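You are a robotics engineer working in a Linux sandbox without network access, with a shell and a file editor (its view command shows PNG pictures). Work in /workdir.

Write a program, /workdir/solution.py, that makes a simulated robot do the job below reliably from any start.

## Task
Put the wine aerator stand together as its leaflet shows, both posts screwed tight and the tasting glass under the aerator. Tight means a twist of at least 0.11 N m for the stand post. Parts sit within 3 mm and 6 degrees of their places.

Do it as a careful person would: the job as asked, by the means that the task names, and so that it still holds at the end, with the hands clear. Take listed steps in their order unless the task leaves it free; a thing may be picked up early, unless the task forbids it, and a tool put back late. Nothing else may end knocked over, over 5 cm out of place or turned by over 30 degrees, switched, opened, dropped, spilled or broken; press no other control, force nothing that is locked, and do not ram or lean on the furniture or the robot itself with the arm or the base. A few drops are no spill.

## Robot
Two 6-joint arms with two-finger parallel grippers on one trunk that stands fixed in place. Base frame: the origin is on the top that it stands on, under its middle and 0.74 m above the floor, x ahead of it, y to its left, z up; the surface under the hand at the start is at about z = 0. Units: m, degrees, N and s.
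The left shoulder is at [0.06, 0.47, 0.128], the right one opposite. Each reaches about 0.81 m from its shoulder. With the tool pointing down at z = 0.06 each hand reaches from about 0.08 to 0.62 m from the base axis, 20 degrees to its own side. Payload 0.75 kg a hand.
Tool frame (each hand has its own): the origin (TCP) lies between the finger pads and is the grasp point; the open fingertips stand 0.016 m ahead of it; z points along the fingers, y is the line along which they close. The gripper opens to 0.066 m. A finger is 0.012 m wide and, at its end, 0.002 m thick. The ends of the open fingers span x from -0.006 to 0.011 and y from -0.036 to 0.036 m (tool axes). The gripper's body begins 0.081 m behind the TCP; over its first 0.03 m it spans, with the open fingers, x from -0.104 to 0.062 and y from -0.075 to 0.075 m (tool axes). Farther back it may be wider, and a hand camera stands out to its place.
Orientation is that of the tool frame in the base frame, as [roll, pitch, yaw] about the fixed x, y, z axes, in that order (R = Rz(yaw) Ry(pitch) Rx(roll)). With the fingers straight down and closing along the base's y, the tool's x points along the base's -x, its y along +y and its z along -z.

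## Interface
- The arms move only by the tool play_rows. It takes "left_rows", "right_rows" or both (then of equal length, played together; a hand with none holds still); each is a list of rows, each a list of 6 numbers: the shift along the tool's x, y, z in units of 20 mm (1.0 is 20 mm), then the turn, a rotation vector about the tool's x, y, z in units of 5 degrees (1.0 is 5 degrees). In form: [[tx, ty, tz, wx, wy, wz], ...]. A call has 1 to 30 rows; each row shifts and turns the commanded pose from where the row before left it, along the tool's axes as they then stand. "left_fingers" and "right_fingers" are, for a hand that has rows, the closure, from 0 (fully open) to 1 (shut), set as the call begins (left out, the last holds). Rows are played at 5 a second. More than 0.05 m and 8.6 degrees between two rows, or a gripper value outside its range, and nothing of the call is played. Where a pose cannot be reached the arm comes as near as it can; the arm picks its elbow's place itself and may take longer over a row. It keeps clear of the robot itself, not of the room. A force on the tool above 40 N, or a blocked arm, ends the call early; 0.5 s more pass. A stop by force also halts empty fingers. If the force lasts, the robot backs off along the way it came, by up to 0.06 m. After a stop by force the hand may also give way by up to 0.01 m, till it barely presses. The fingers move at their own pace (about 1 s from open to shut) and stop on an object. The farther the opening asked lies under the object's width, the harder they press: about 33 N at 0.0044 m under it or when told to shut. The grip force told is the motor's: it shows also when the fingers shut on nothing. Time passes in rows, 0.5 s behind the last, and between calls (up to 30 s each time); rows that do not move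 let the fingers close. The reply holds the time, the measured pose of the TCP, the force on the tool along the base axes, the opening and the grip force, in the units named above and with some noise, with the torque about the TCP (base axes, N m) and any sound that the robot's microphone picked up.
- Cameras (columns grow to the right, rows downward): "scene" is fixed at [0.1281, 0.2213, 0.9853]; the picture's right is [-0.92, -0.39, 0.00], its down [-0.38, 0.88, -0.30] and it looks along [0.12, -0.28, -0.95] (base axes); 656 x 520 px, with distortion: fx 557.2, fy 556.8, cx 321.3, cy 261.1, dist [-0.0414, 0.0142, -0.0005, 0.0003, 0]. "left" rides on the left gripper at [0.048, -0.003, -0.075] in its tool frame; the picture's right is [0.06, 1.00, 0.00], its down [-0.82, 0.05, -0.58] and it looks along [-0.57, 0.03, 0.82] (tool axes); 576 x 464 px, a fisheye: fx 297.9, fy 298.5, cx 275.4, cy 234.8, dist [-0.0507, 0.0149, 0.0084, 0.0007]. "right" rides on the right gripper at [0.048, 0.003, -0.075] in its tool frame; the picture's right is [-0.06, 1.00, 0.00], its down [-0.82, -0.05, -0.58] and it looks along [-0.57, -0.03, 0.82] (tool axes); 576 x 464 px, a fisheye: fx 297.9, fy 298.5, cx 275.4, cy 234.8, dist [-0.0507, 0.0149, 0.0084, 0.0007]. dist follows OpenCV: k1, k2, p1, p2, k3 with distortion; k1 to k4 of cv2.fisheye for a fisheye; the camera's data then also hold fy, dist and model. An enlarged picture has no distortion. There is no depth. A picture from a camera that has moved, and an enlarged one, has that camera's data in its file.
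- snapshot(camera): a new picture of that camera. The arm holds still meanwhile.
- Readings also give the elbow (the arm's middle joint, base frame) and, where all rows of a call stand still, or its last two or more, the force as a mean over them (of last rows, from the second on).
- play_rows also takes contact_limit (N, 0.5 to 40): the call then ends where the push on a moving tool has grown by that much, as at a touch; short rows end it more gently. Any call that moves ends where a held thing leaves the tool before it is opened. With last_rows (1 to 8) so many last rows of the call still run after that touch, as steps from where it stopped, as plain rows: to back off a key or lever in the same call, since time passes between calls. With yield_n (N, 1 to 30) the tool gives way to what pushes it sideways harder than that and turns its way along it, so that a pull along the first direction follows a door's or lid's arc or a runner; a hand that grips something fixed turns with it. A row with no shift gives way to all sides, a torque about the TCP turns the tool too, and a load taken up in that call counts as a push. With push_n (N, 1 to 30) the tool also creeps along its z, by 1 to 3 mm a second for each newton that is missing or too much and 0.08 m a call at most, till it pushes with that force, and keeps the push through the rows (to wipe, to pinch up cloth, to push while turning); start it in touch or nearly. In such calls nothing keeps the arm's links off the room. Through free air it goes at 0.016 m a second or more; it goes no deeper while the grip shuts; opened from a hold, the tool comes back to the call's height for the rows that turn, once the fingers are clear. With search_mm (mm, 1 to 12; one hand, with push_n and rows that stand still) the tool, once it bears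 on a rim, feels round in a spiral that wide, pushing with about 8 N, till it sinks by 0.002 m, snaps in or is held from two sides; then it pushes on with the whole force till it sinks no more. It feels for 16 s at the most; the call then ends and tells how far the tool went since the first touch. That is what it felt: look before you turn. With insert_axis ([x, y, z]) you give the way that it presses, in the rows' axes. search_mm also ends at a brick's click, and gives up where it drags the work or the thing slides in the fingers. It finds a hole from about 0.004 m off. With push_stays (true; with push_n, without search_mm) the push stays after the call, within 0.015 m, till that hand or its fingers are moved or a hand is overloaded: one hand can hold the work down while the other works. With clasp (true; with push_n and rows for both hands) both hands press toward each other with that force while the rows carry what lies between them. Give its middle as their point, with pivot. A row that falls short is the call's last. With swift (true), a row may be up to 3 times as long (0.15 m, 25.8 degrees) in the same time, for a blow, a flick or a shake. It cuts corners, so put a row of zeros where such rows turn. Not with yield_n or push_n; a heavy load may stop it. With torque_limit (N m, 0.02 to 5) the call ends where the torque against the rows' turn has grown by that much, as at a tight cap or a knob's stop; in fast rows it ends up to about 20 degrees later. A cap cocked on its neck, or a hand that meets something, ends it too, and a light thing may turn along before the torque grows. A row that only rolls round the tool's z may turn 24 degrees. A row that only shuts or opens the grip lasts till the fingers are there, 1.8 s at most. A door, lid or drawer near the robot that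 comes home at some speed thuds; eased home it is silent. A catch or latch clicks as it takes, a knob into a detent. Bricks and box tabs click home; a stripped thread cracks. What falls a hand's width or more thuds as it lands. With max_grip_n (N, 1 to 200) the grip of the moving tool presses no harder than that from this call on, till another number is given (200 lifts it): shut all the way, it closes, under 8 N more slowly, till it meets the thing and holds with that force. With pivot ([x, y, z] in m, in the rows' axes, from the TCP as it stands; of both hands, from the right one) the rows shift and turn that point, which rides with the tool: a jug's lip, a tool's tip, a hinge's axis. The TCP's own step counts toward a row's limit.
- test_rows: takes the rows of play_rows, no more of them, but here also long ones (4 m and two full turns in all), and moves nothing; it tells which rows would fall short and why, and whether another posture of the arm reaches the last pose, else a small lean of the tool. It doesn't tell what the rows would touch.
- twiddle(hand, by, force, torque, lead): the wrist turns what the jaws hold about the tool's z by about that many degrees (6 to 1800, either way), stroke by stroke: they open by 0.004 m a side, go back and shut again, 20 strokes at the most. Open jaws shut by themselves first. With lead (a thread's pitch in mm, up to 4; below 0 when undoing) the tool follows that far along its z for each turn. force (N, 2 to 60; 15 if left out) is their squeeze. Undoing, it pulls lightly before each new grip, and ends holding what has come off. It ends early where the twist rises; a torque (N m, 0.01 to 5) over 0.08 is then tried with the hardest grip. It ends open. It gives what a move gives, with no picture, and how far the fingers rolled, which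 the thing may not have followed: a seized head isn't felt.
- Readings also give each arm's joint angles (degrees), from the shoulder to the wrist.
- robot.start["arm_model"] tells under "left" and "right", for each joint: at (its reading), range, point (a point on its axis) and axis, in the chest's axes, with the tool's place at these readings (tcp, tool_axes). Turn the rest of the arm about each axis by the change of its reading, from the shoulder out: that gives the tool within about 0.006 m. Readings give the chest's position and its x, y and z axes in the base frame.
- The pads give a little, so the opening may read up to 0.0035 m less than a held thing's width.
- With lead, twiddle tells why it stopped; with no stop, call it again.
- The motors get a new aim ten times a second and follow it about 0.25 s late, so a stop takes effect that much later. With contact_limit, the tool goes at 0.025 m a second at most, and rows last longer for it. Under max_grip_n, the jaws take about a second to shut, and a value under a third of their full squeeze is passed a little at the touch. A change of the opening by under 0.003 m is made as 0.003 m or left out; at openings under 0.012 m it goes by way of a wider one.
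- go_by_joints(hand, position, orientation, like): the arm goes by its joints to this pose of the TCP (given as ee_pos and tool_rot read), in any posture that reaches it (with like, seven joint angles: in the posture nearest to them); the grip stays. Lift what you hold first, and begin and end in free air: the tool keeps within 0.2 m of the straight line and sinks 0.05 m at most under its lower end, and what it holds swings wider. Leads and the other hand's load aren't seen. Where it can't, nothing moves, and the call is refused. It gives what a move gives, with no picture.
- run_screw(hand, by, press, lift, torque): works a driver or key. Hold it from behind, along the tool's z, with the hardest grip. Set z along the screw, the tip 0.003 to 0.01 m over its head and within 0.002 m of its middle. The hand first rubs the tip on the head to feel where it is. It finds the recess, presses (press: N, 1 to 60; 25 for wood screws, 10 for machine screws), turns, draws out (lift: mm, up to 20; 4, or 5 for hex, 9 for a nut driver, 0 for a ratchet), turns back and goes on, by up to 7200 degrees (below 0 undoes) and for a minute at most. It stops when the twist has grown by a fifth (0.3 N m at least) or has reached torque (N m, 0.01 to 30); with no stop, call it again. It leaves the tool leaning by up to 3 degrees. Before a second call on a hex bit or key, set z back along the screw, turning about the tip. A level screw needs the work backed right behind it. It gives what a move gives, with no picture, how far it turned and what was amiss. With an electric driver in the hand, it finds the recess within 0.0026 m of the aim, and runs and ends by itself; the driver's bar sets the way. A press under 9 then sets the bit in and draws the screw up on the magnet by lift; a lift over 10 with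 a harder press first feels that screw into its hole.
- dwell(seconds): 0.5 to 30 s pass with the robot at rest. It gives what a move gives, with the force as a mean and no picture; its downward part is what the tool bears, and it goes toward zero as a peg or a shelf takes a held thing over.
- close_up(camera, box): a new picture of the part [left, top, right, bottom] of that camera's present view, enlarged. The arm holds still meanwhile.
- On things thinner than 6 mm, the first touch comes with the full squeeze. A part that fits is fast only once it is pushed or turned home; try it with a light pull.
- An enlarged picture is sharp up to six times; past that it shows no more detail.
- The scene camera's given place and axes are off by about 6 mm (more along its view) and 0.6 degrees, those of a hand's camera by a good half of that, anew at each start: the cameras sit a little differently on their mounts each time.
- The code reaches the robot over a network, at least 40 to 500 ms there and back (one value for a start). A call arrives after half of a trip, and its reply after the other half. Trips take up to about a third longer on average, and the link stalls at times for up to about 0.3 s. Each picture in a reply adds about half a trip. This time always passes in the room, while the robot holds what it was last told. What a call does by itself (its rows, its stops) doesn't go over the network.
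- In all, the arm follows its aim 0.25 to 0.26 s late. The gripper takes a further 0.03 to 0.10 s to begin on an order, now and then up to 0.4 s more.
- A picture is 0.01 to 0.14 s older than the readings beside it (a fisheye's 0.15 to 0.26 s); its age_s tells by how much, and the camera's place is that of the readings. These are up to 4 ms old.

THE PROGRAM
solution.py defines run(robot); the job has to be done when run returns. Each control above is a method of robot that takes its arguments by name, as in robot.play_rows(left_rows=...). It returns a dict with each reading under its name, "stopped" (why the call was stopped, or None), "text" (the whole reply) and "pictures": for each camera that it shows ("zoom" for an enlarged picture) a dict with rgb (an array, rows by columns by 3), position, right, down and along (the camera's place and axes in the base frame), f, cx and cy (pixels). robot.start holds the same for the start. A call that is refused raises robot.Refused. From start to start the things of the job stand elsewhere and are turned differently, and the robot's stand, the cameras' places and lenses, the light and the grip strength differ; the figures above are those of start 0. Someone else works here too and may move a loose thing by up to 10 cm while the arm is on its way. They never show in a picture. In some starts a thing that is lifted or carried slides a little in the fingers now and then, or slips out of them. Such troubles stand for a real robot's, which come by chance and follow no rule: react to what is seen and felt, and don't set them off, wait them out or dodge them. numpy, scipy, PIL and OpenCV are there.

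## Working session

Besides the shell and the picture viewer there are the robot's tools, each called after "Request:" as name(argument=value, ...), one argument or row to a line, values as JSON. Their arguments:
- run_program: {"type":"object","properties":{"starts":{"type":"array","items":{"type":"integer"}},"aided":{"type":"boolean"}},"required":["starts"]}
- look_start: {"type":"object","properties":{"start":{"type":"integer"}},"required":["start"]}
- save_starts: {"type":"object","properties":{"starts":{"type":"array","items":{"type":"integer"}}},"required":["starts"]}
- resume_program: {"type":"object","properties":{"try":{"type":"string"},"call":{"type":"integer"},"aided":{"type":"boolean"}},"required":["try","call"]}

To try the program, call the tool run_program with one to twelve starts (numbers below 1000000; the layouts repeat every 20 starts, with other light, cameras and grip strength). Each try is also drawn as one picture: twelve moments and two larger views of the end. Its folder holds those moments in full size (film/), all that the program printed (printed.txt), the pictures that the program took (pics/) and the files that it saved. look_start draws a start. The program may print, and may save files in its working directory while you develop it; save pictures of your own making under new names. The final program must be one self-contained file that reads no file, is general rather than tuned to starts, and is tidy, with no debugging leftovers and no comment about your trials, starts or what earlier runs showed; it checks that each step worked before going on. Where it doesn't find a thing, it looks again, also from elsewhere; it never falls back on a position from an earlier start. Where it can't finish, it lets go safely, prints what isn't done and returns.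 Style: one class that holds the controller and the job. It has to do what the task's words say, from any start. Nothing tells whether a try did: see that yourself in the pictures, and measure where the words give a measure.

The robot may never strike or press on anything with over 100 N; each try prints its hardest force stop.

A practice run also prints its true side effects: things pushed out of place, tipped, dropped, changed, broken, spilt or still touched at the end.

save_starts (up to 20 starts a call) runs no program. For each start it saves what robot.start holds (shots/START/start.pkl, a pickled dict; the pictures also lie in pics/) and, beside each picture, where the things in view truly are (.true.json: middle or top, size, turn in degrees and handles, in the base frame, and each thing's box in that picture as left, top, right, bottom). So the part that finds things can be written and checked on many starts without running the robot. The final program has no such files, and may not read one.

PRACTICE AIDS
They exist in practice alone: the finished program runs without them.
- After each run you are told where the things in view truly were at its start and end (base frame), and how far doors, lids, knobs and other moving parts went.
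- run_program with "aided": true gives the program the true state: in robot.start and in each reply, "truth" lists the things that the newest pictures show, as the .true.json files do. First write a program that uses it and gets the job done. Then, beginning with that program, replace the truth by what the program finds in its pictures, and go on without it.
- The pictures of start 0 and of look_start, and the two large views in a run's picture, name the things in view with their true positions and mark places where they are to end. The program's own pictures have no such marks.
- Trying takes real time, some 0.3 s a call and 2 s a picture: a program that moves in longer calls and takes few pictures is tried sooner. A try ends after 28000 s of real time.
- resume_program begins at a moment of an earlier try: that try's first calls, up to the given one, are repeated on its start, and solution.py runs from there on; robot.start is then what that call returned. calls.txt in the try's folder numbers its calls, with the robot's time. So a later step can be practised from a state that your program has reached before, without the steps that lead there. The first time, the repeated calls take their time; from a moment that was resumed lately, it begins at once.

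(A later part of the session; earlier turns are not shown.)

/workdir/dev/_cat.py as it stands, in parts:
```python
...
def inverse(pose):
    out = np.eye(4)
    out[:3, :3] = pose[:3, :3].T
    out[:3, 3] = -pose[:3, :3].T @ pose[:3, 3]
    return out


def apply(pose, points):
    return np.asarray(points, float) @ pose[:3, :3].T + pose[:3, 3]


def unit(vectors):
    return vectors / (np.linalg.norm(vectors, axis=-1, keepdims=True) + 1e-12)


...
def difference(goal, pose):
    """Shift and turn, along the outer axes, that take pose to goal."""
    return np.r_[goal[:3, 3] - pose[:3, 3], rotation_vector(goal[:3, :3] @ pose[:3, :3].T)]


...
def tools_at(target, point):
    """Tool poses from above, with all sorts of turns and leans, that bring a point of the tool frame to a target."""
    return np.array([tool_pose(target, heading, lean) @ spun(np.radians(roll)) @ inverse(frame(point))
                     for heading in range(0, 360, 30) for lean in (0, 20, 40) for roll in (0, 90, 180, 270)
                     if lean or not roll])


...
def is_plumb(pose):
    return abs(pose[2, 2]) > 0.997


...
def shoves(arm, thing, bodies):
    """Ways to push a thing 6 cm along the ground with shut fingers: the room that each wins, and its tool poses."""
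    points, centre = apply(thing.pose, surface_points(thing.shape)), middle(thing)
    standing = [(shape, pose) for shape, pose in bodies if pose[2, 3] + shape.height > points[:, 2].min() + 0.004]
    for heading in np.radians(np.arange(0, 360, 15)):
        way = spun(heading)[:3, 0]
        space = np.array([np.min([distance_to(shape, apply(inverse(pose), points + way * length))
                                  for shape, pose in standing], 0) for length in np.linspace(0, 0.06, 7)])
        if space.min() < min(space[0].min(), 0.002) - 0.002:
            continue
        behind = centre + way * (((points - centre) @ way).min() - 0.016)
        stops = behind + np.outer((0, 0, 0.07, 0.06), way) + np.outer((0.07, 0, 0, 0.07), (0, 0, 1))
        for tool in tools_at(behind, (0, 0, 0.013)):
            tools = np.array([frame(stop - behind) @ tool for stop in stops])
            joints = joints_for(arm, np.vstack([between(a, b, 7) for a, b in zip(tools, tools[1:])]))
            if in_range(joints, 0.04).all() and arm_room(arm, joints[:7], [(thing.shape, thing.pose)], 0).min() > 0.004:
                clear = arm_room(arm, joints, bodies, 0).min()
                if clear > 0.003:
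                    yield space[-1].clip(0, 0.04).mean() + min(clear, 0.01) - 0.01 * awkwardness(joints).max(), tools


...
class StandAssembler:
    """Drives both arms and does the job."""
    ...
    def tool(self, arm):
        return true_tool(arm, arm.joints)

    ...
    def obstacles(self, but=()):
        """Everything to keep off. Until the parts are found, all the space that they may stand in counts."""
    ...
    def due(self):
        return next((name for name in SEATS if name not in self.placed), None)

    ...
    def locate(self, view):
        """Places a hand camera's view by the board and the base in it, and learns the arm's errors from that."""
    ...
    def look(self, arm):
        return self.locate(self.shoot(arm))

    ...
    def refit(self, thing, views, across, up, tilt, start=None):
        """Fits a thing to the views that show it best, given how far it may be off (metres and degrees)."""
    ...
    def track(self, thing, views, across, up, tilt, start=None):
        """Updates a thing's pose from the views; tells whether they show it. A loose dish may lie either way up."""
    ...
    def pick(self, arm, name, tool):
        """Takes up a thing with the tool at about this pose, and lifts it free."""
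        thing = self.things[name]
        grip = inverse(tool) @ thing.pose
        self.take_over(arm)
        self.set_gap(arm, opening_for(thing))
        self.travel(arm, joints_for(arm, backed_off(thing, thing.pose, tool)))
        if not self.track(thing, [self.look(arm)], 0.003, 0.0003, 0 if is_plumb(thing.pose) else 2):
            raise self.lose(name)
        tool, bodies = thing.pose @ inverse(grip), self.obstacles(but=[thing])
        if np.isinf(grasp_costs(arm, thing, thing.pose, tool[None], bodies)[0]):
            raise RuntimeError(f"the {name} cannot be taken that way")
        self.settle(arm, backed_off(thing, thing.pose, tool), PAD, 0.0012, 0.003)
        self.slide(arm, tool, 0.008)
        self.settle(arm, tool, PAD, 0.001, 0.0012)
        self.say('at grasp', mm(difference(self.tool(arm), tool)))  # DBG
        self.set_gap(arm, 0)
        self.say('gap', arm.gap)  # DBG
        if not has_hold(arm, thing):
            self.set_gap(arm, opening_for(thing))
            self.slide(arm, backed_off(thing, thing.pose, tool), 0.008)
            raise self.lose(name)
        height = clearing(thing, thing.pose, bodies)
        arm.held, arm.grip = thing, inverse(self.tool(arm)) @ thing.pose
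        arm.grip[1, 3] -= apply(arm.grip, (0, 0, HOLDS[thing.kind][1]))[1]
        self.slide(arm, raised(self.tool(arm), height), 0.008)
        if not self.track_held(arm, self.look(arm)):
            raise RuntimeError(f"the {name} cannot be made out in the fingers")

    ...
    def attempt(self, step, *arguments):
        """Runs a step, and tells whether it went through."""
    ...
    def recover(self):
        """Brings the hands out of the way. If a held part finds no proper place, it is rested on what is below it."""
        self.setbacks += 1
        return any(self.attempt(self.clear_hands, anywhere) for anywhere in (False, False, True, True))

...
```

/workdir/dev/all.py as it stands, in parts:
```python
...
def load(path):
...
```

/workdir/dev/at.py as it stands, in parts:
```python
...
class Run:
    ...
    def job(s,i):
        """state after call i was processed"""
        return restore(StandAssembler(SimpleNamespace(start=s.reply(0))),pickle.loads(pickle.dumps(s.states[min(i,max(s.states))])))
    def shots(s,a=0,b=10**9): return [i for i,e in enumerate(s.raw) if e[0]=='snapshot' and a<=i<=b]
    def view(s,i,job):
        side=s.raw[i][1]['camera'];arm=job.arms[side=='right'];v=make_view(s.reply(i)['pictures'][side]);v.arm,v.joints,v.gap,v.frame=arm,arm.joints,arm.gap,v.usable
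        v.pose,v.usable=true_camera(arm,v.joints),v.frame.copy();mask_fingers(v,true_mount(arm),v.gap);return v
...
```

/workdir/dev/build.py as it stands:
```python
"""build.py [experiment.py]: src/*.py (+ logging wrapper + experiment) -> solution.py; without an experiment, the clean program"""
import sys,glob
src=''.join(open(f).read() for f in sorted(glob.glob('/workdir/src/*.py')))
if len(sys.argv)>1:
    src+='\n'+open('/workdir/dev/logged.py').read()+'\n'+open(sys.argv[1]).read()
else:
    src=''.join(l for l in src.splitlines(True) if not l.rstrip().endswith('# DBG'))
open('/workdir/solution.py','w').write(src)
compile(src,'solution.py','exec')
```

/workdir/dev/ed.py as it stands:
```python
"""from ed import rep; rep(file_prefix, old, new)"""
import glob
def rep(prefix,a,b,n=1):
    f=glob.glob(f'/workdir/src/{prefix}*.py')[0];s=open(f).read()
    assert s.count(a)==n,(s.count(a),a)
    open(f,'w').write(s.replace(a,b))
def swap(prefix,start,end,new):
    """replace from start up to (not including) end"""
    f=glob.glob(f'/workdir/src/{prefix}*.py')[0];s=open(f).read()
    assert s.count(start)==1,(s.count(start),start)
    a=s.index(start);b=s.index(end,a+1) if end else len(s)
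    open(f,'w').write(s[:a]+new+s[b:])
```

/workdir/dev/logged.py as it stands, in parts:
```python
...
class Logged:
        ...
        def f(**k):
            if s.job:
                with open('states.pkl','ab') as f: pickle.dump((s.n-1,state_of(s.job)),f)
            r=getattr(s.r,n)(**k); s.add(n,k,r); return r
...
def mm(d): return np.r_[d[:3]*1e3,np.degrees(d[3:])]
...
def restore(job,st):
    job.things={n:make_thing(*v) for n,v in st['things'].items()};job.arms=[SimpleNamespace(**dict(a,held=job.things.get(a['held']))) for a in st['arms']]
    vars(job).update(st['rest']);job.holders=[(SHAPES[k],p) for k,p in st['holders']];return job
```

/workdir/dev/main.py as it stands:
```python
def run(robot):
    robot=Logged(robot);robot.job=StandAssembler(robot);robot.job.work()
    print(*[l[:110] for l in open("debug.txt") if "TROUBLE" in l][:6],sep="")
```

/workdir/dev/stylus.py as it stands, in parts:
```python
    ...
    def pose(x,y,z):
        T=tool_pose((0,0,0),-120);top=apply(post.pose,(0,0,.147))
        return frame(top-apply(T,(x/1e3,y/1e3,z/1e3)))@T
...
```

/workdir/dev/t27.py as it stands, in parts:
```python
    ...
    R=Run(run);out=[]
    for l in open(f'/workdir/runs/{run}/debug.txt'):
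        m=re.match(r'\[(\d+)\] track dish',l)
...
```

View /workdir/v/a.png

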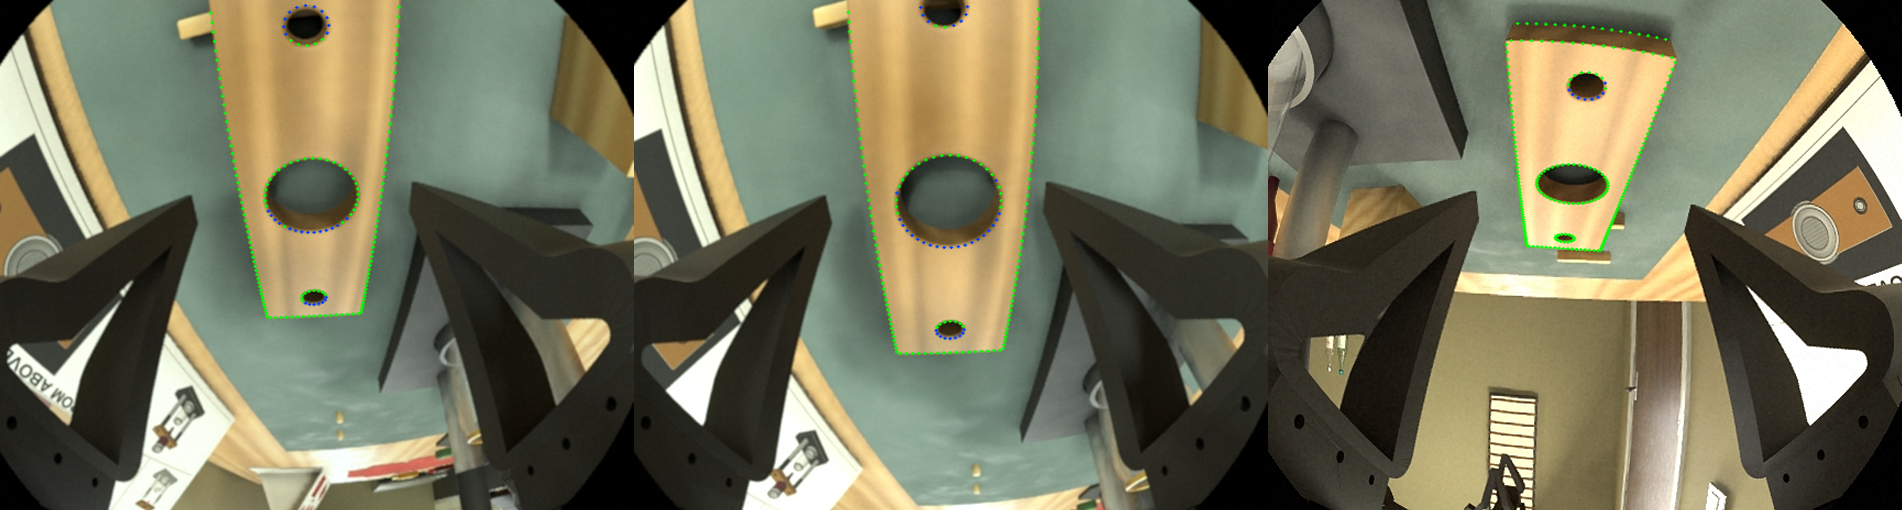

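```bash
cd /workdir/dev; export OMP_NUM_THREADS=1; python3 - <<'E'
from ed import *
rep('60',"""        if not self.track(thing, [self.look(arm)], 0.003, 0.0003, 0 if is_plumb(thing.pose) else 2):
""","""        tilt = 0 if thing.shape.round and is_plumb(thing.pose) else 2
        if not self.track(thing, [self.look(arm)], 0.003, 0.0003, tilt):
""")
E
cat > t32.py <<'E'
from at import *
import re
for run in sys.argv[1:]:
    R=Run(run)
    for l in open(f'/workdir/runs/{run}/debug.txt'):
        if 'PLAN bridge' in l:
            n=int(l[1:l.index(']')]);i=R.shots(n)[0];job=R.job(i-1);v=R.view(i,job);job.locate(v);b=job.things['bridge']
            print(run,i,*[(round(f.score,2),mm(difference(f.pose,b.pose)).round(1).tolist()) for f in (job.refit(b,[v],.003,.0003,t) for t in (0,2))])
E
python3 build.py main.py; python3 t32.py 035_start76 035_start62 035_start68 035_start73 035_start75 035_start77 031_start108 031_start111
python3 - <<'E'
from at import *
R=Run('035_start76')
for i in R.shots(921,1100)[::3]: print(i,[(t['centre'],t.get('tilt')) for t in R.raw[i][2]['truth'] if 'strainer' in t['name']],end='; ')
E
```

```text
035_start76 575 (0.56, [0.2, 0.1, -0.3, 0.0, -0.0, -0.1]) (0.57, [0.2, 0.1, -0.4, 0.1, -0.2, -0.1])
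035_start76 636 (0.32, [0.0, 0.4, -0.1, -0.0, 0.0, -2.7]) (0.59, [-0.0, -1.0, 0.1, -3.6, -0.1, -1.6])
035_start76 681 (0.31, [-0.1, -1.3, 0.0, -0.0, -0.0, -0.7]) (0.56, [-0.1, -0.6, 0.2, -3.6, 0.0, -1.7])
035_start76 726 (0.31, [-0.0, -2.1, -0.1, -0.0, -0.0, -0.7]) (0.56, [0.1, -1.2, -0.1, -3.7, -0.3, -1.6])
035_start76 771 (0.31, [-0.1, -1.1, 0.0, 0.0, 0.0, -0.7]) (0.57, [-0.0, -0.3, 0.1, -3.7, -0.1, -1.7])
035_start76 816 (0.36, [0.7, 1.6, -0.0, -0.0, -0.0, -2.0]) (0.7, [0.1, -1.8, -0.4, -4.0, 0.2, -1.2])
035_start62 575 (0.64, [0.3, 0.1, -0.3, 0.0, 0.0, 0.0]) (0.64, [0.3, 0.1, -0.4, 0.1, 0.1, 0.0])
035_start68 594 (0.65, [-0.0, 0.4, 0.1, 0.0, 0.0, -0.1]) (0.66, [-0.0, 0.4, 0.0, 0.2, 0.2, -0.1])
035_start73 865 (0.57, [-0.1, 0.1, -0.3, 0.0, 0.0, -0.1]) (0.57, [-0.1, 0.1, -0.3, 0.1, 0.1, -0.1])
035_start73 922 (0.57, [0.1, 0.1, -0.3, -0.0, -0.0, 0.0]) (0.58, [0.1, 0.2, -0.3, 0.2, 0.1, 0.0])
035_start75 536 (0.63, [-0.0, 0.4, -0.4, -0.0, -0.0, -0.1]) (0.64, [-0.0, 0.5, -0.4, 0.1, -0.3, -0.1])
035_start77 712 (0.58, [-0.1, -0.3, -0.1, -0.0, -0.0, -0.1]) (0.6, [-0.1, -0.3, -0.1, 0.2, 0.1, -0.1])
031_start108 418 (0.61, [0.0, -0.4, -0.4, -0.0, 0.0, -0.1]) (0.63, [0.1, -0.3, -0.4, 0.2, -0.4, -0.1])
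031_start111 427 (0.62, [0.1, 0.7, -0.5, -0.0, 0.0, -0.1]) (0.62, [0.1, -0.1, -0.4, 0.2, -0.1, -0.1])
927 [([0.251, -0.066, 0.186], 0)]; 936 [([0.251, -0.066, 0.186], 0)]; 946 [([0.251, -0.066, 0.186], 0)]; 956 [([0.251, -0.066, 0.186], 0)]; 966 [([0.251, -0.066, 0.186], 0)]; 976 [([0.251, -0.066, 0.186], 0)]; 993 [([0.251, -0.066, 0.186], 0)]; 1002 [([0.251, -0.066, 0.186], 0)]; 1013 [([0.251, -0.066, 0.186], 0)]; 1022 [([0.04, -0.059, 0.021], 44)]; 1032 [([0.04, -0.059, 0.021], 44)]; 1044 [([0.04, -0.059, 0.021], 44)]; 1060 [([0.04, -0.059, 0.021], 43)]; 1070 [([0.04, -0.059, 0.021], 43)]; 1080 [([0.04, -0.059, 0.021], 43)]; 1089 [([0.04, -0.059, 0.021], 43)]; 
```

```bash
cd /workdir/dev; cat > goon.py <<'E'
"""goon.py RUN CALL: builds a solution that restores the logged state and goes on with the job"""
import pickle,sys,os
f=open(f'/workdir/runs/{sys.argv[1]}/states.pkl','rb')
while True:
    i,st=pickle.load(f)
    if i==int(sys.argv[2]): break
open('/tmp/goon.py','w').write(f'STATE="{pickle.dumps(st).hex()}"\n'+'''
def run(robot):
    robot=Logged(robot);job=robot.job=restore(StandAssembler(robot),pickle.loads(bytes.fromhex(STATE)));job.searched=False
    for _ in range(20):
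        if not job.due() or not (job.attempt(job.advance) or job.recover()): break
    if not job.due(): job.attempt(job.check_stand)
    job.recover();print(job.placed)
    print(*[l[:110] for l in open("debug.txt") if "TROUBLE" in l or "SHOVE" in l or "PLAN" in l][:16],sep="")
''')
os.system('python3 build.py /tmp/goon.py');print(st['rest'],list(st['things']))
E
python3 goon.py 025_start62 499; sed -n 495,503p ../runs/025_start62/calls.txt
```

```text
{'placed': ['first post', 'second post', 'dish'], 'first_stud': np.float64(-0.0625), 'surveys': 3, 'setbacks': 2, 'searched': False, 'todo': {'strainer': np.str_('invert')}} ['board', 'aerator', 'bridge', 'base', 'block', 'first post', 'second post', 'strainer', 'dish']
495 830.1 s snapshot
496 833.5 s play_rows
497 834.3 s play_rows
498 834.3 s snapshot
499 836.1 s play_rows
500 844.6 s play_rows
501 845.8 s play_rows
502 849.3 s play_rows
503 850.1 s play_rows
```

Request:
resume_program(
  try="025_start62",
  call=499,
  aided=true,
)

```text
start 62: the program crashed; ended at 836 s after 0 calls; force stops 0; side effects: none; picture: runs/036_start62/film.png
truly, at the start (base frame, m): steel drip dish middle [0.131, 0.077, 0.018], turned -25.0 degrees; stemless tasting glass middle [0.136, 0.23, 0.046], turned 103.0 degrees; oak bridge middle [0.379, -0.23, 0.026], turned -90.0 degrees; wine aerator middle [0.167, -0.272, 0.053], turned -145.0 degrees; sediment strainer middle [0.169, -0.021, 0.023], turned -168.0 degrees; stand post middle [0.364, 0.17, 0.084], turned -90.0 degrees; stand post middle [0.364, 0.255, 0.084], turned -90.0 degrees; slate stand base middle [0.274, 0.0, 0.024], turned -90.0 degrees; aerator stand work board middle [0.294, 0.0, 0.031], turned -90.0 degrees; aerator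 stand leaflet middle [0.577, -0.001, 0.133], turned -89.0 degrees
truly, at the end (base frame, m): steel drip dish middle [0.273, -0.001, 0.029], turned -23.0 degrees; stemless tasting glass middle [0.253, -0.118, 0.038], turned -137.0 degrees; oak bridge middle [0.379, -0.23, 0.026], turned -90.0 degrees; wine aerator middle [0.167, -0.272, 0.053], turned -145.0 degrees; sediment strainer middle [0.17, -0.018, 0.023], turned -172.0 degrees; stand post middle [0.275, 0.061, 0.1], turned -111.0 degrees; stand post middle [0.27, -0.063, 0.1], turned -141.0 degrees; sealed tea tin middle [0.104, 0.645, 0.011], turned -90.0 degrees
Traceback (most recent call last):
  File "solution.py", line 1852, in run
    robot=Logged(robot);job=robot.job=restore(StandAssembler(robot),pickle.loads(bytes.fromhex(STATE)));job.searched=False
                                              ~~~~~~~~~~~~~~^^^^^^^
  File "solution.py", line 1077, in __init__
    self.arms = [make_arm(side, robot.start) for side in ("left", "right")]
                 ~~~~~~~~^^^^^^^^^^^^^^^^^^^
  File "solution.py", line 536, in make_arm
    gap=start[f"{side}_finger_gap"], mount=inverse(pose) @ make_view(start["pictures"][side]).pose,
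                                                                     ~~~~~~~~~~~~~~~~~^^^^^^
KeyError: 'left'
```

```bash
cd /workdir/dev; sed -i 's/restore(StandAssembler(robot),pickle.loads(bytes.fromhex(STATE)));job.searched=False/restore(StandAssembler.__new__(StandAssembler),pickle.loads(bytes.fromhex(STATE)));job.robot=robot;job.trouble=None;job.searched=False/' goon.py; python3 goon.py 025_start62 499
```

```text
{'placed': ['first post', 'second post', 'dish'], 'first_stud': np.float64(-0.0625), 'surveys': 3, 'setbacks': 2, 'searched': False, 'todo': {'strainer': np.str_('invert')}} ['board', 'aerator', 'bridge', 'base', 'block', 'first post', 'second post', 'strainer', 'dish']
```

Request:
resume_program(
  try="025_start62",
  call=499,
  aided=true,
)

```text
start 62: the program ran to its end; ended at 1875 s after 433 calls; force stops 0; side effects: none; picture: runs/037_start62/film.png
truly, at the start (base frame, m): steel drip dish middle [0.131, 0.077, 0.018], turned -25.0 degrees; stemless tasting glass middle [0.136, 0.23, 0.046], turned 103.0 degrees; oak bridge middle [0.379, -0.23, 0.026], turned -90.0 degrees; wine aerator middle [0.167, -0.272, 0.053], turned -145.0 degrees; sediment strainer middle [0.169, -0.021, 0.023], turned -168.0 degrees; stand post middle [0.364, 0.17, 0.084], turned -90.0 degrees; stand post middle [0.364, 0.255, 0.084], turned -90.0 degrees; slate stand base middle [0.274, 0.0, 0.024], turned -90.0 degrees; aerator stand work board middle [0.294, 0.0, 0.031], turned -90.0 degrees; aerator stand leaflet middle [0.577, -0.001, 0.133], turned -89.0 degrees
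truly, at the end (base frame, m): steel drip dish middle [0.273, -0.003, 0.029], turned -23.0 degrees; stemless tasting glass middle [0.275, -0.125, 0.037], turned 41.0 degrees; oak bridge middle [0.38, -0.231, 0.026], turned -90.0 degrees; wine aerator middle [0.168, -0.273, 0.053], turned -145.0 degrees; sediment strainer middle [0.171, -0.019, 0.023], turned -172.0 degrees; stand post middle [0.276, 0.06, 0.1], turned -111.0 degrees; stand post middle [0.271, -0.064, 0.1], turned -141.0 degrees; sealed tea tin middle [0.104, 0.645, 0.011], turned -90.0 degrees
['first post', 'second post', 'dish']
[39] PLAN glass L 0.0 inf (array([ 0.29, -0.12,  0.03]), np.float64(77.83543681546075))
[39] SHOVE left [[ 0.19 -0.09  0.05]
[48] TROUBLE no hand can take the glass to its place
[91] PLAN glass L 0.0 inf (array([ 0.29, -0.13,  0.03]), np.float64(77.44428995539475))
[91] SHOVE right [[ 0.2  -0.08  0.05]
[99] TROUBLE no hand can take the glass to its place
[142] PLAN glass L 0.0 inf (array([ 0.3 , -0.13,  0.03]), np.float64(77.49105167169908))
[142] SHOVE right [[ 0.2  -0.1   0.05]
[150] TROUBLE no hand can take the glass to its place
[190] PLAN glass L 0.0 inf (array([ 0.31, -0.13,  0.04]), np.float64(95.47491671668499))
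[190] TROUBLE no hand can take the glass to its place
[230] PLAN glass L 0.0 inf (array([ 0.31, -0.13,  0.04]), np.float64(95.47674707900379))
[230] TROUBLE no hand can take the glass to its place
[270] PLAN glass L 0.0 inf (array([ 0.31, -0.13,  0.04]), np.float64(95.36558254543557))
[270] TROUBLE no hand can take the glass to its place
[310] PLAN glass L 0.0 inf (array([ 0.31, -0.13,  0.04]), np.float64(95.49580318871465))
```

View /workdir/runs/037_start62/film.png

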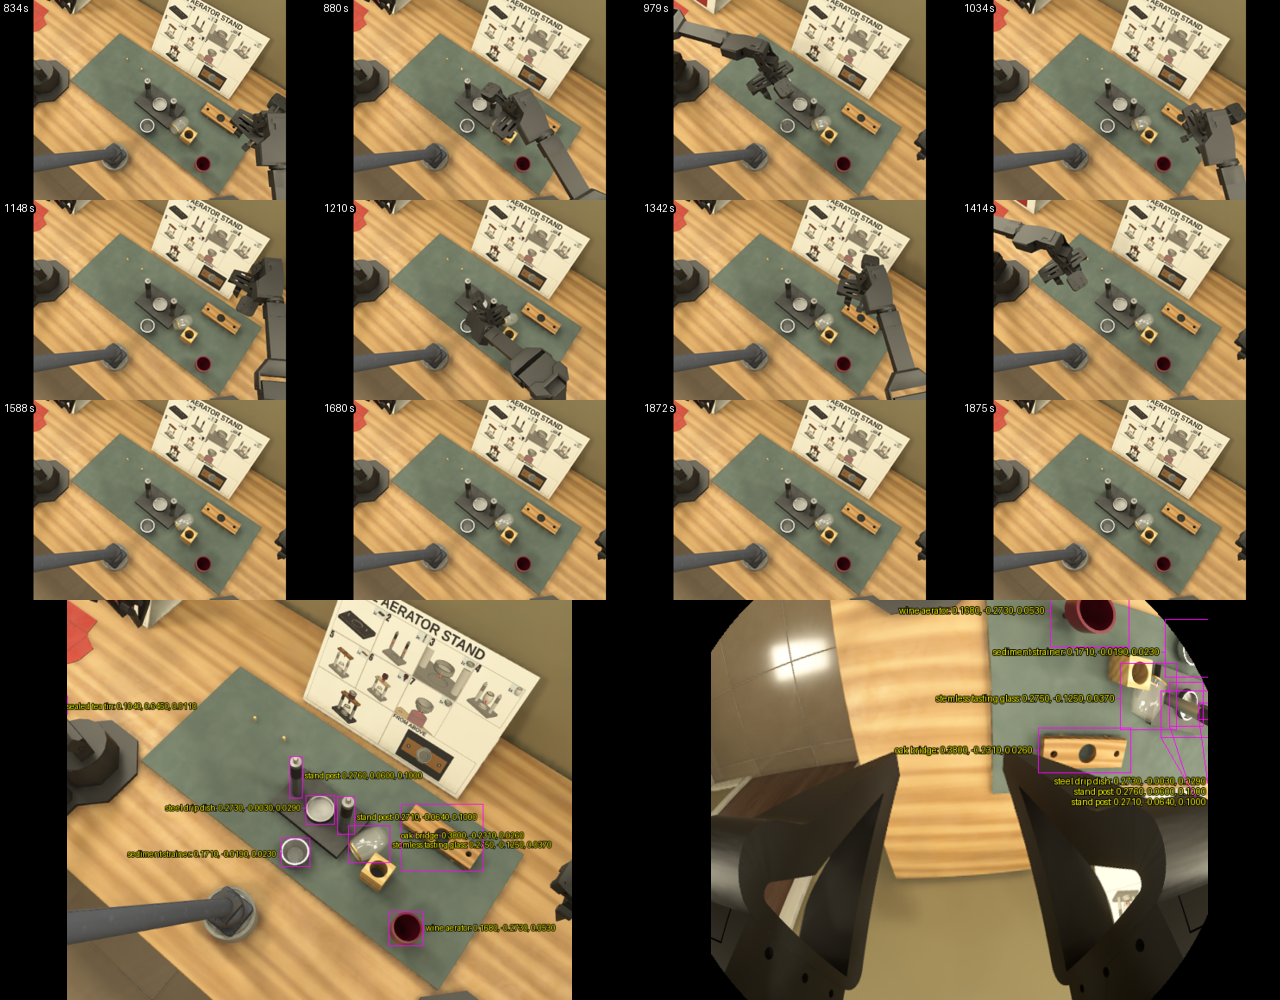

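```bash
cd /workdir/dev; export OMP_NUM_THREADS=1; grep -A1 -E "SHOVE" ../runs/037_start62/debug.txt; cat > t33.py <<'E'
from at import *
R=Run('037_start62')
for i in (39,47,91,98,142,149,190):
    j=R.shots(i)[0];print(i,j,[(t['centre'],t.get('tilt'),t['yaw']) for t in R.raw[j][2]['truth'] if 'glass' in t['name']])
    st=R.states[i]
    if 'glass' in st['things']: P=st['things']['glass'][1];print('   foot',P[:3,3]*1e3,'axis',P[:3,2])
print({k:(v[1][:3,3]*1e3).round() for k,v in R.states[39]['things'].items()})
E
python3 t33.py
```

```text
[39] SHOVE left [[ 0.19 -0.09  0.05]
 [ 0.26 -0.11  0.05]]
--
[91] SHOVE right [[ 0.2  -0.08  0.05]
 [ 0.27 -0.12  0.05]]
--
[142] SHOVE right [[ 0.2  -0.1   0.05]
 [ 0.27 -0.12  0.05]]
39 43 [([0.253, -0.118, 0.038], 78, -137.0)]
   foot [ 285.71 -120.34   30.34] axis [-0.96  0.19  0.21]
47 55 [([0.263, -0.12, 0.038], 78, 127.0)]
91 94 [([0.263, -0.12, 0.038], 78, 127.0)]
   foot [ 291.79 -130.06   30.38] axis [-0.87  0.44  0.22]
98 106 [([0.27, -0.122, 0.038], 78, 125.0)]
142 145 [([0.27, -0.122, 0.038], 78, 125.0)]
   foot [ 298.67 -131.98   29.91] axis [-0.87  0.44  0.22]
149 157 [([0.275, -0.125, 0.037], 95, 41.0)]
190 194 [([0.275, -0.125, 0.037], 95, 41.0)]
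{'board': array([292.,   5.,   0.]), 'aerator': array([ 167., -268.,   11.]), 'bridge': array([ 379., -224.,   20.]), 'base': array([270.,   4.,  10.]), 'block': array([ 233., -166.,   10.]), 'first post': array([268., -58.,  26.]), 'second post': array([272.,  67.,  26.]), 'strainer': array([167., -14.,  10.]), 'dish': array([270.,   4.,  21.]), 'glass': array([ 286., -120.,   30.])}
```

```bash
cd /workdir/dev; export OMP_NUM_THREADS=1; cat > t33.py <<'E'
from at import *
R=Run('037_start62')
for a,b,side in ((39,48,0),(91,99,1),(142,150,1)):
    P=R.states[a]['things']['glass'][1];Q=R.states[{39:91,91:142,142:190}[a]]['things']['glass'][1]
    for i in range(a+3,b):
        job=R.job(i);T=job.tool(job.arms[side]);tip=apply(T,(0.003,0,.016))
        print(i,R.raw[i][0],'tip',tip*1e3,'z',T[:3,2],'x',T[:3,0],'in glass before',apply(inverse(P),tip)*1e3,'after',apply(inverse(Q),tip)*1e3,R.raw[i][2].get(job.arms[side].side+'_ft_force'))
E
python3 t33.py
```

```text
Traceback (most recent call last):
  File "/workdir/dev/t33.py", line 6, in <module>
    job=R.job(i);T=job.tool(job.arms[side]);tip=apply(T,(0.003,0,.016))
  File "/workdir/dev/at.py", line 19, in job
    return restore(StandAssembler(SimpleNamespace(start=s.reply(0))),pickle.loads(pickle.dumps(s.states[min(i,max(s.states))])))
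                   ~~~~~~~~~~~~~~^^^^^^^^^^^^^^^^^^^^^^^^^^^^^^^^^^^
  File "/workdir/dev/_cat.py", line 1077, in __init__
    self.arms = [make_arm(side, robot.start) for side in ("left", "right")]
                 ~~~~~~~~^^^^^^^^^^^^^^^^^^^
  File "/workdir/dev/_cat.py", line 536, in make_arm
    gap=start[f"{side}_finger_gap"], mount=inverse(pose) @ make_view(start["pictures"][side]).pose,
                                                                     ~~~~~~~~~~~~~~~~~^^^^^^
KeyError: 'left'
```

```bash
cd /workdir/dev; export OMP_NUM_THREADS=1; sed -i 's/restore(StandAssembler(SimpleNamespace(start=s.reply(0))),pickle.loads(pickle.dumps(s.states\[min(i,max(s.states))\])))/restore(StandAssembler(SimpleNamespace(start=s.reply(0))) if "left" in s.raw[0][2]["pictures"] else StandAssembler.__new__(StandAssembler),pickle.loads(pickle.dumps(s.states[min(i,max(s.states))])))/' at.py; sed -i 's/^R=Run/np.set_printoptions(precision=1)\nR=Run/' t33.py; python3 t33.py | cut -c1-220
```

```text
42 play_rows tip [199.4 -96.5  97.3] z [ 0.6 -0.3 -0.8] x [0.5 0.9 0. ] in glass before [-46.6  -7.7 101.4] after [-44.3  11.4 109.8] [0.7, -2.7, 2.5]
43 snapshot tip [198.5 -96.9  96.3] z [ 0.6 -0.3 -0.8] x [0.5 0.9 0. ] in glass before [-45.4  -7.1 102. ] after [-43.1  12.3 110.2] None
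44 play_rows tip [197.  -96.1  97. ] z [ 0.6 -0.3 -0.8] x [0.5 0.9 0. ] in glass before [-45.7  -7.6 103.7] after [-43.5  12.2 112. ] [-0.8, 1.9, -2.5]
45 play_rows tip [200.  -98.1  35.3] z [ 0.6 -0.3 -0.8] x [0.5 0.9 0. ] in glass before [13.9 -5.4 87.4] after [16.  13.3 95. ] [-0.8, -2.7, 3.2]
46 play_rows tip [ 250.9 -114.6   35.8] z [ 0.6 -0.3 -0.8] x [0.5 0.9 0. ] in glass before [ 2.1  1.  35.6] after [ 4.1  4.8 43.6] [-12.0, 29.5, 8.1]
47 play_rows tip [ 274.2 -111.1   99.4] z [ 0.6 -0.3 -0.8] x [ 0.5  0.9 -0. ] in glass before [-64.6  -7.9  27.3] after [-62.   -9.6  38.7] [0.1, -1.7, -4.7]
94 snapshot tip [213.5 -90.8 101. ] z [ 0.6 -0.3 -0.8] x [-0.5 -0.9  0. ] in glass before [-49.9  -0.  100.9] after [-48.8   4.1 107.8] None
95 play_rows tip [211.7 -89.  101.9] z [ 0.6 -0.3 -0.8] x [-0.5 -0.9  0. ] in glass before [-50.2  -0.8 103.4] after [-49.2   3.3 110.3] [0.2, 2.1, -4.1]
96 play_rows tip [210.5 -89.1  36.1] z [ 0.6 -0.3 -0.8] x [-0.5 -0.9  0. ] in glass before [14.2  0.5 90.1] after [15.2  1.1 97. ] [0.0, -0.1, 2.1]
97 play_rows tip [ 267.9 -119.7   39.2] z [ 0.6 -0.3 -0.8] x [-0.5 -0.9 -0. ] in glass before [-3.   1.6 27.3] after [-1.8  3.1 34.2] [-0.8, 7.9, 1.4]
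98 play_rows tip [ 269.4 -121.7  106.5] z [ 0.6 -0.3 -0.8] x [-0.5 -0.9 -0. ] in glass before [-69.2   1.9  39.8] after [-67.9   7.1  46.6] [0.7, 0.5, -4.2]Traceback (most recent call last):
  File "/workdir/dev/t33.py", line 5, in <module>
    P=R.states[a]['things']['glass'][1];Q=R.states[{39:91,91:142,142:190}[a]]['things']['glass'][1]
                                          ~~~~~~~~~~~~~~~~~~~~~~~~~~~~~~~~~~~~~~~~~~~~~^^^^^^^^^
KeyError: 'glass'
```

```bash
cd /workdir/dev; export OMP_NUM_THREADS=1; cat > t34.py <<'E'
from at import *
np.set_printoptions(precision=2)
R=Run('037_start62')
for a in (39,91,142):
    job=R.job(a);th=job.things['glass'];bodies=job.obstacles(but=[th])
    ways=[(g,arm.side,t) for arm in job.arms for g,t in shoves(arm,th,bodies)]
    print(a,len(ways))
    for g,s,t in sorted(ways,key=lambda w:-w[0])[:12]:
        way=unit(t[2,:3,3]-t[1,:3,3]);print('  ',round(g*1e3,1),s,'way',way,'z',t[1,:3,2],'lead',round(t[1,:3,2]@way,2))
    print('   least lead',min(t[1,:3,2]@unit(t[2,:3,3]-t[1,:3,3]) for g,s,t in ways))
E
python3 t34.py
```

```text
39 22
   38.9 left way [ 0.97 -0.26  0.  ] z [ 0.56 -0.32 -0.77] lead 0.62
   38.8 right way [ 0.97 -0.26  0.  ] z [ 0.56 -0.32 -0.77] lead 0.62
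   37.9 right way [-1.  0.  0.] z [-0.64  0.   -0.77] lead 0.64
   37.6 right way [ 0.97 -0.26  0.  ] z [ 0.56 -0.32 -0.77] lead 0.62
   36.7 right way [1. 0. 0.] z [ 0.34  0.   -0.94] lead 0.34
   36.6 right way [ 0.97 -0.26  0.  ] z [ 0.34  0.   -0.94] lead 0.33
   35.0 right way [1. 0. 0.] z [ 0.56 -0.32 -0.77] lead 0.56
   34.4 left way [1. 0. 0.] z [ 0.56 -0.32 -0.77] lead 0.56
   34.3 right way [1. 0. 0.] z [ 0.56 -0.32 -0.77] lead 0.56
   32.5 left way [ 0.97 -0.26  0.  ] z [ 0.56 -0.32 -0.77] lead 0.62
   32.5 right way [ 0.97 -0.26  0.  ] z [ 0.34  0.   -0.94] lead 0.33
   32.5 right way [1. 0. 0.] z [ 0.64  0.   -0.77] lead 0.64
   least lead 2.0942693688085786e-17
91 14
   37.9 right way [ 0.87 -0.5   0.  ] z [ 0.56 -0.32 -0.77] lead 0.64
   35.4 right way [ 0.97 -0.26  0.  ] z [ 0.56 -0.32 -0.77] lead 0.62
   34.7 right way [1. 0. 0.] z [ 0.34  0.   -0.94] lead 0.34
   33.4 right way [ 0.97 -0.26  0.  ] z [ 0.34  0.   -0.94] lead 0.33
   33.2 right way [ 0.87 -0.5   0.  ] z [ 0.34  0.   -0.94] lead 0.3
   32.9 left way [1. 0. 0.] z [ 0.56 -0.32 -0.77] lead 0.56
   32.5 right way [1. 0. 0.] z [ 0.64  0.   -0.77] lead 0.64
   31.5 right way [1. 0. 0.] z [ 0.56 -0.32 -0.77] lead 0.56
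   31.5 left way [ 0.97 -0.26  0.  ] z [ 0.56 -0.32 -0.77] lead 0.62
   31.4 right way [1. 0. 0.] z [ 0.56 -0.32 -0.77] lead 0.56
   31.3 right way [ 0.97 -0.26  0.  ] z [ 0.64  0.   -0.77] lead 0.62
   30.2 right way [ 0.97 -0.26  0.  ] z [ 0.56 -0.32 -0.77] lead 0.62
   least lead 2.0942693688085786e-17
142 3
   31.9 right way [ 0.97 -0.26  0.  ] z [ 0.56 -0.32 -0.77] lead 0.62
   30.4 right way [1. 0. 0.] z [ 0.64  0.   -0.77] lead 0.64
   29.3 right way [1. 0. 0.] z [ 0.    0.34 -0.94] lead 0.0
   least lead 2.0942693688085786e-17
```

```bash
cd /workdir/dev; export OMP_NUM_THREADS=1; python3 - <<'E'
from ed import *
rep('55',"""        for tool in tools_at(behind, (0, 0, 0.013)):
            tools =""","""        facing_mouth = way @ thing.pose[:3, 2] < -0.5
        for tool in tools_at(behind, (0, 0, 0.013)):
            if facing_mouth and way @ tool[:3, 2] > 0.1:
                continue
            tools =""")
E
python3 build.py main.py; python3 t34.py; python3 goon.py 025_start62 499
```

```text
39 3
   37.9 right way [-1.  0.  0.] z [-0.64  0.   -0.77] lead 0.64
   30.8 right way [-1.  0.  0.] z [ 0.    0.34 -0.94] lead 0.0
   29.3 right way [1. 0. 0.] z [ 0.    0.34 -0.94] lead 0.0
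   least lead 2.0942693688085786e-17
91 1
   30.0 right way [1. 0. 0.] z [ 0.    0.34 -0.94] lead 0.0
   least lead 2.0942693688085786e-17
142 1
   29.3 right way [1. 0. 0.] z [ 0.    0.34 -0.94] lead 0.0
   least lead 2.0942693688085786e-17
{'placed': ['first post', 'second post', 'dish'], 'first_stud': np.float64(-0.0625), 'surveys': 3, 'setbacks': 2, 'searched': False, 'todo': {'strainer': np.str_('invert')}} ['board', 'aerator', 'bridge', 'base', 'block', 'first post', 'second post', 'strainer', 'dish']
```

Request:
resume_program(
  try="025_start62",
  call=499,
  aided=true,
)

```text
start 62: the program ran to its end; ended at 1806 s after 577 calls; force stops 0; side effects: none; picture: runs/038_start62/film.png
truly, at the start (base frame, m): steel drip dish middle [0.131, 0.077, 0.018], turned -25.0 degrees; stemless tasting glass middle [0.136, 0.23, 0.046], turned 103.0 degrees; oak bridge middle [0.379, -0.23, 0.026], turned -90.0 degrees; wine aerator middle [0.167, -0.272, 0.053], turned -145.0 degrees; sediment strainer middle [0.169, -0.021, 0.023], turned -168.0 degrees; stand post middle [0.364, 0.17, 0.084], turned -90.0 degrees; stand post middle [0.364, 0.255, 0.084], turned -90.0 degrees; slate stand base middle [0.274, 0.0, 0.024], turned -90.0 degrees; aerator stand work board middle [0.294, 0.0, 0.031], turned -90.0 degrees; aerator stand leaflet middle [0.577, -0.001, 0.133], turned -89.0 degrees
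truly, at the end (base frame, m): steel drip dish middle [0.273, -0.001, 0.029], turned -23.0 degrees; stemless tasting glass middle [0.273, -0.002, 0.061], turned 86.0 degrees; oak bridge middle [0.272, -0.002, 0.167], turned -92.0 degrees; wine aerator middle [0.272, -0.002, 0.166], turned -122.0 degrees; sediment strainer middle [0.273, -0.003, 0.207], turned -163.0 degrees; stand post middle [0.275, 0.061, 0.1], turned -111.0 degrees; stand post middle [0.27, -0.063, 0.1], turned -141.0 degrees; sealed tea tin middle [0.104, 0.645, 0.011], turned -90.0 degrees
['first post', 'second post', 'dish', 'glass', 'bridge', 'aerator', 'strainer']
[39] PLAN glass L 0.0 inf (array([ 0.29, -0.12,  0.03]), np.float64(77.8006054353491))
[39] SHOVE right [[ 0.31 -0.11  0.05]
[47] TROUBLE no hand can take the glass to its place
[89] PLAN glass R 40.0 6.51 (array([0.17, 0.13, 0.01]), np.float64(0.0))
[122] PLAN glass L 0.0 3.03 True
[191] PLAN glass L 0.0 2.87 True
[242] PLAN glass L 0.0 2.63 True
[328] PLAN glass L 0.0 2.73 True
[434] PLAN bridge R 10.0 1.55 True
[473] PLAN aerator R 20.0 1.63 True
[519] PLAN strainer R 20.0 2.34 True
```

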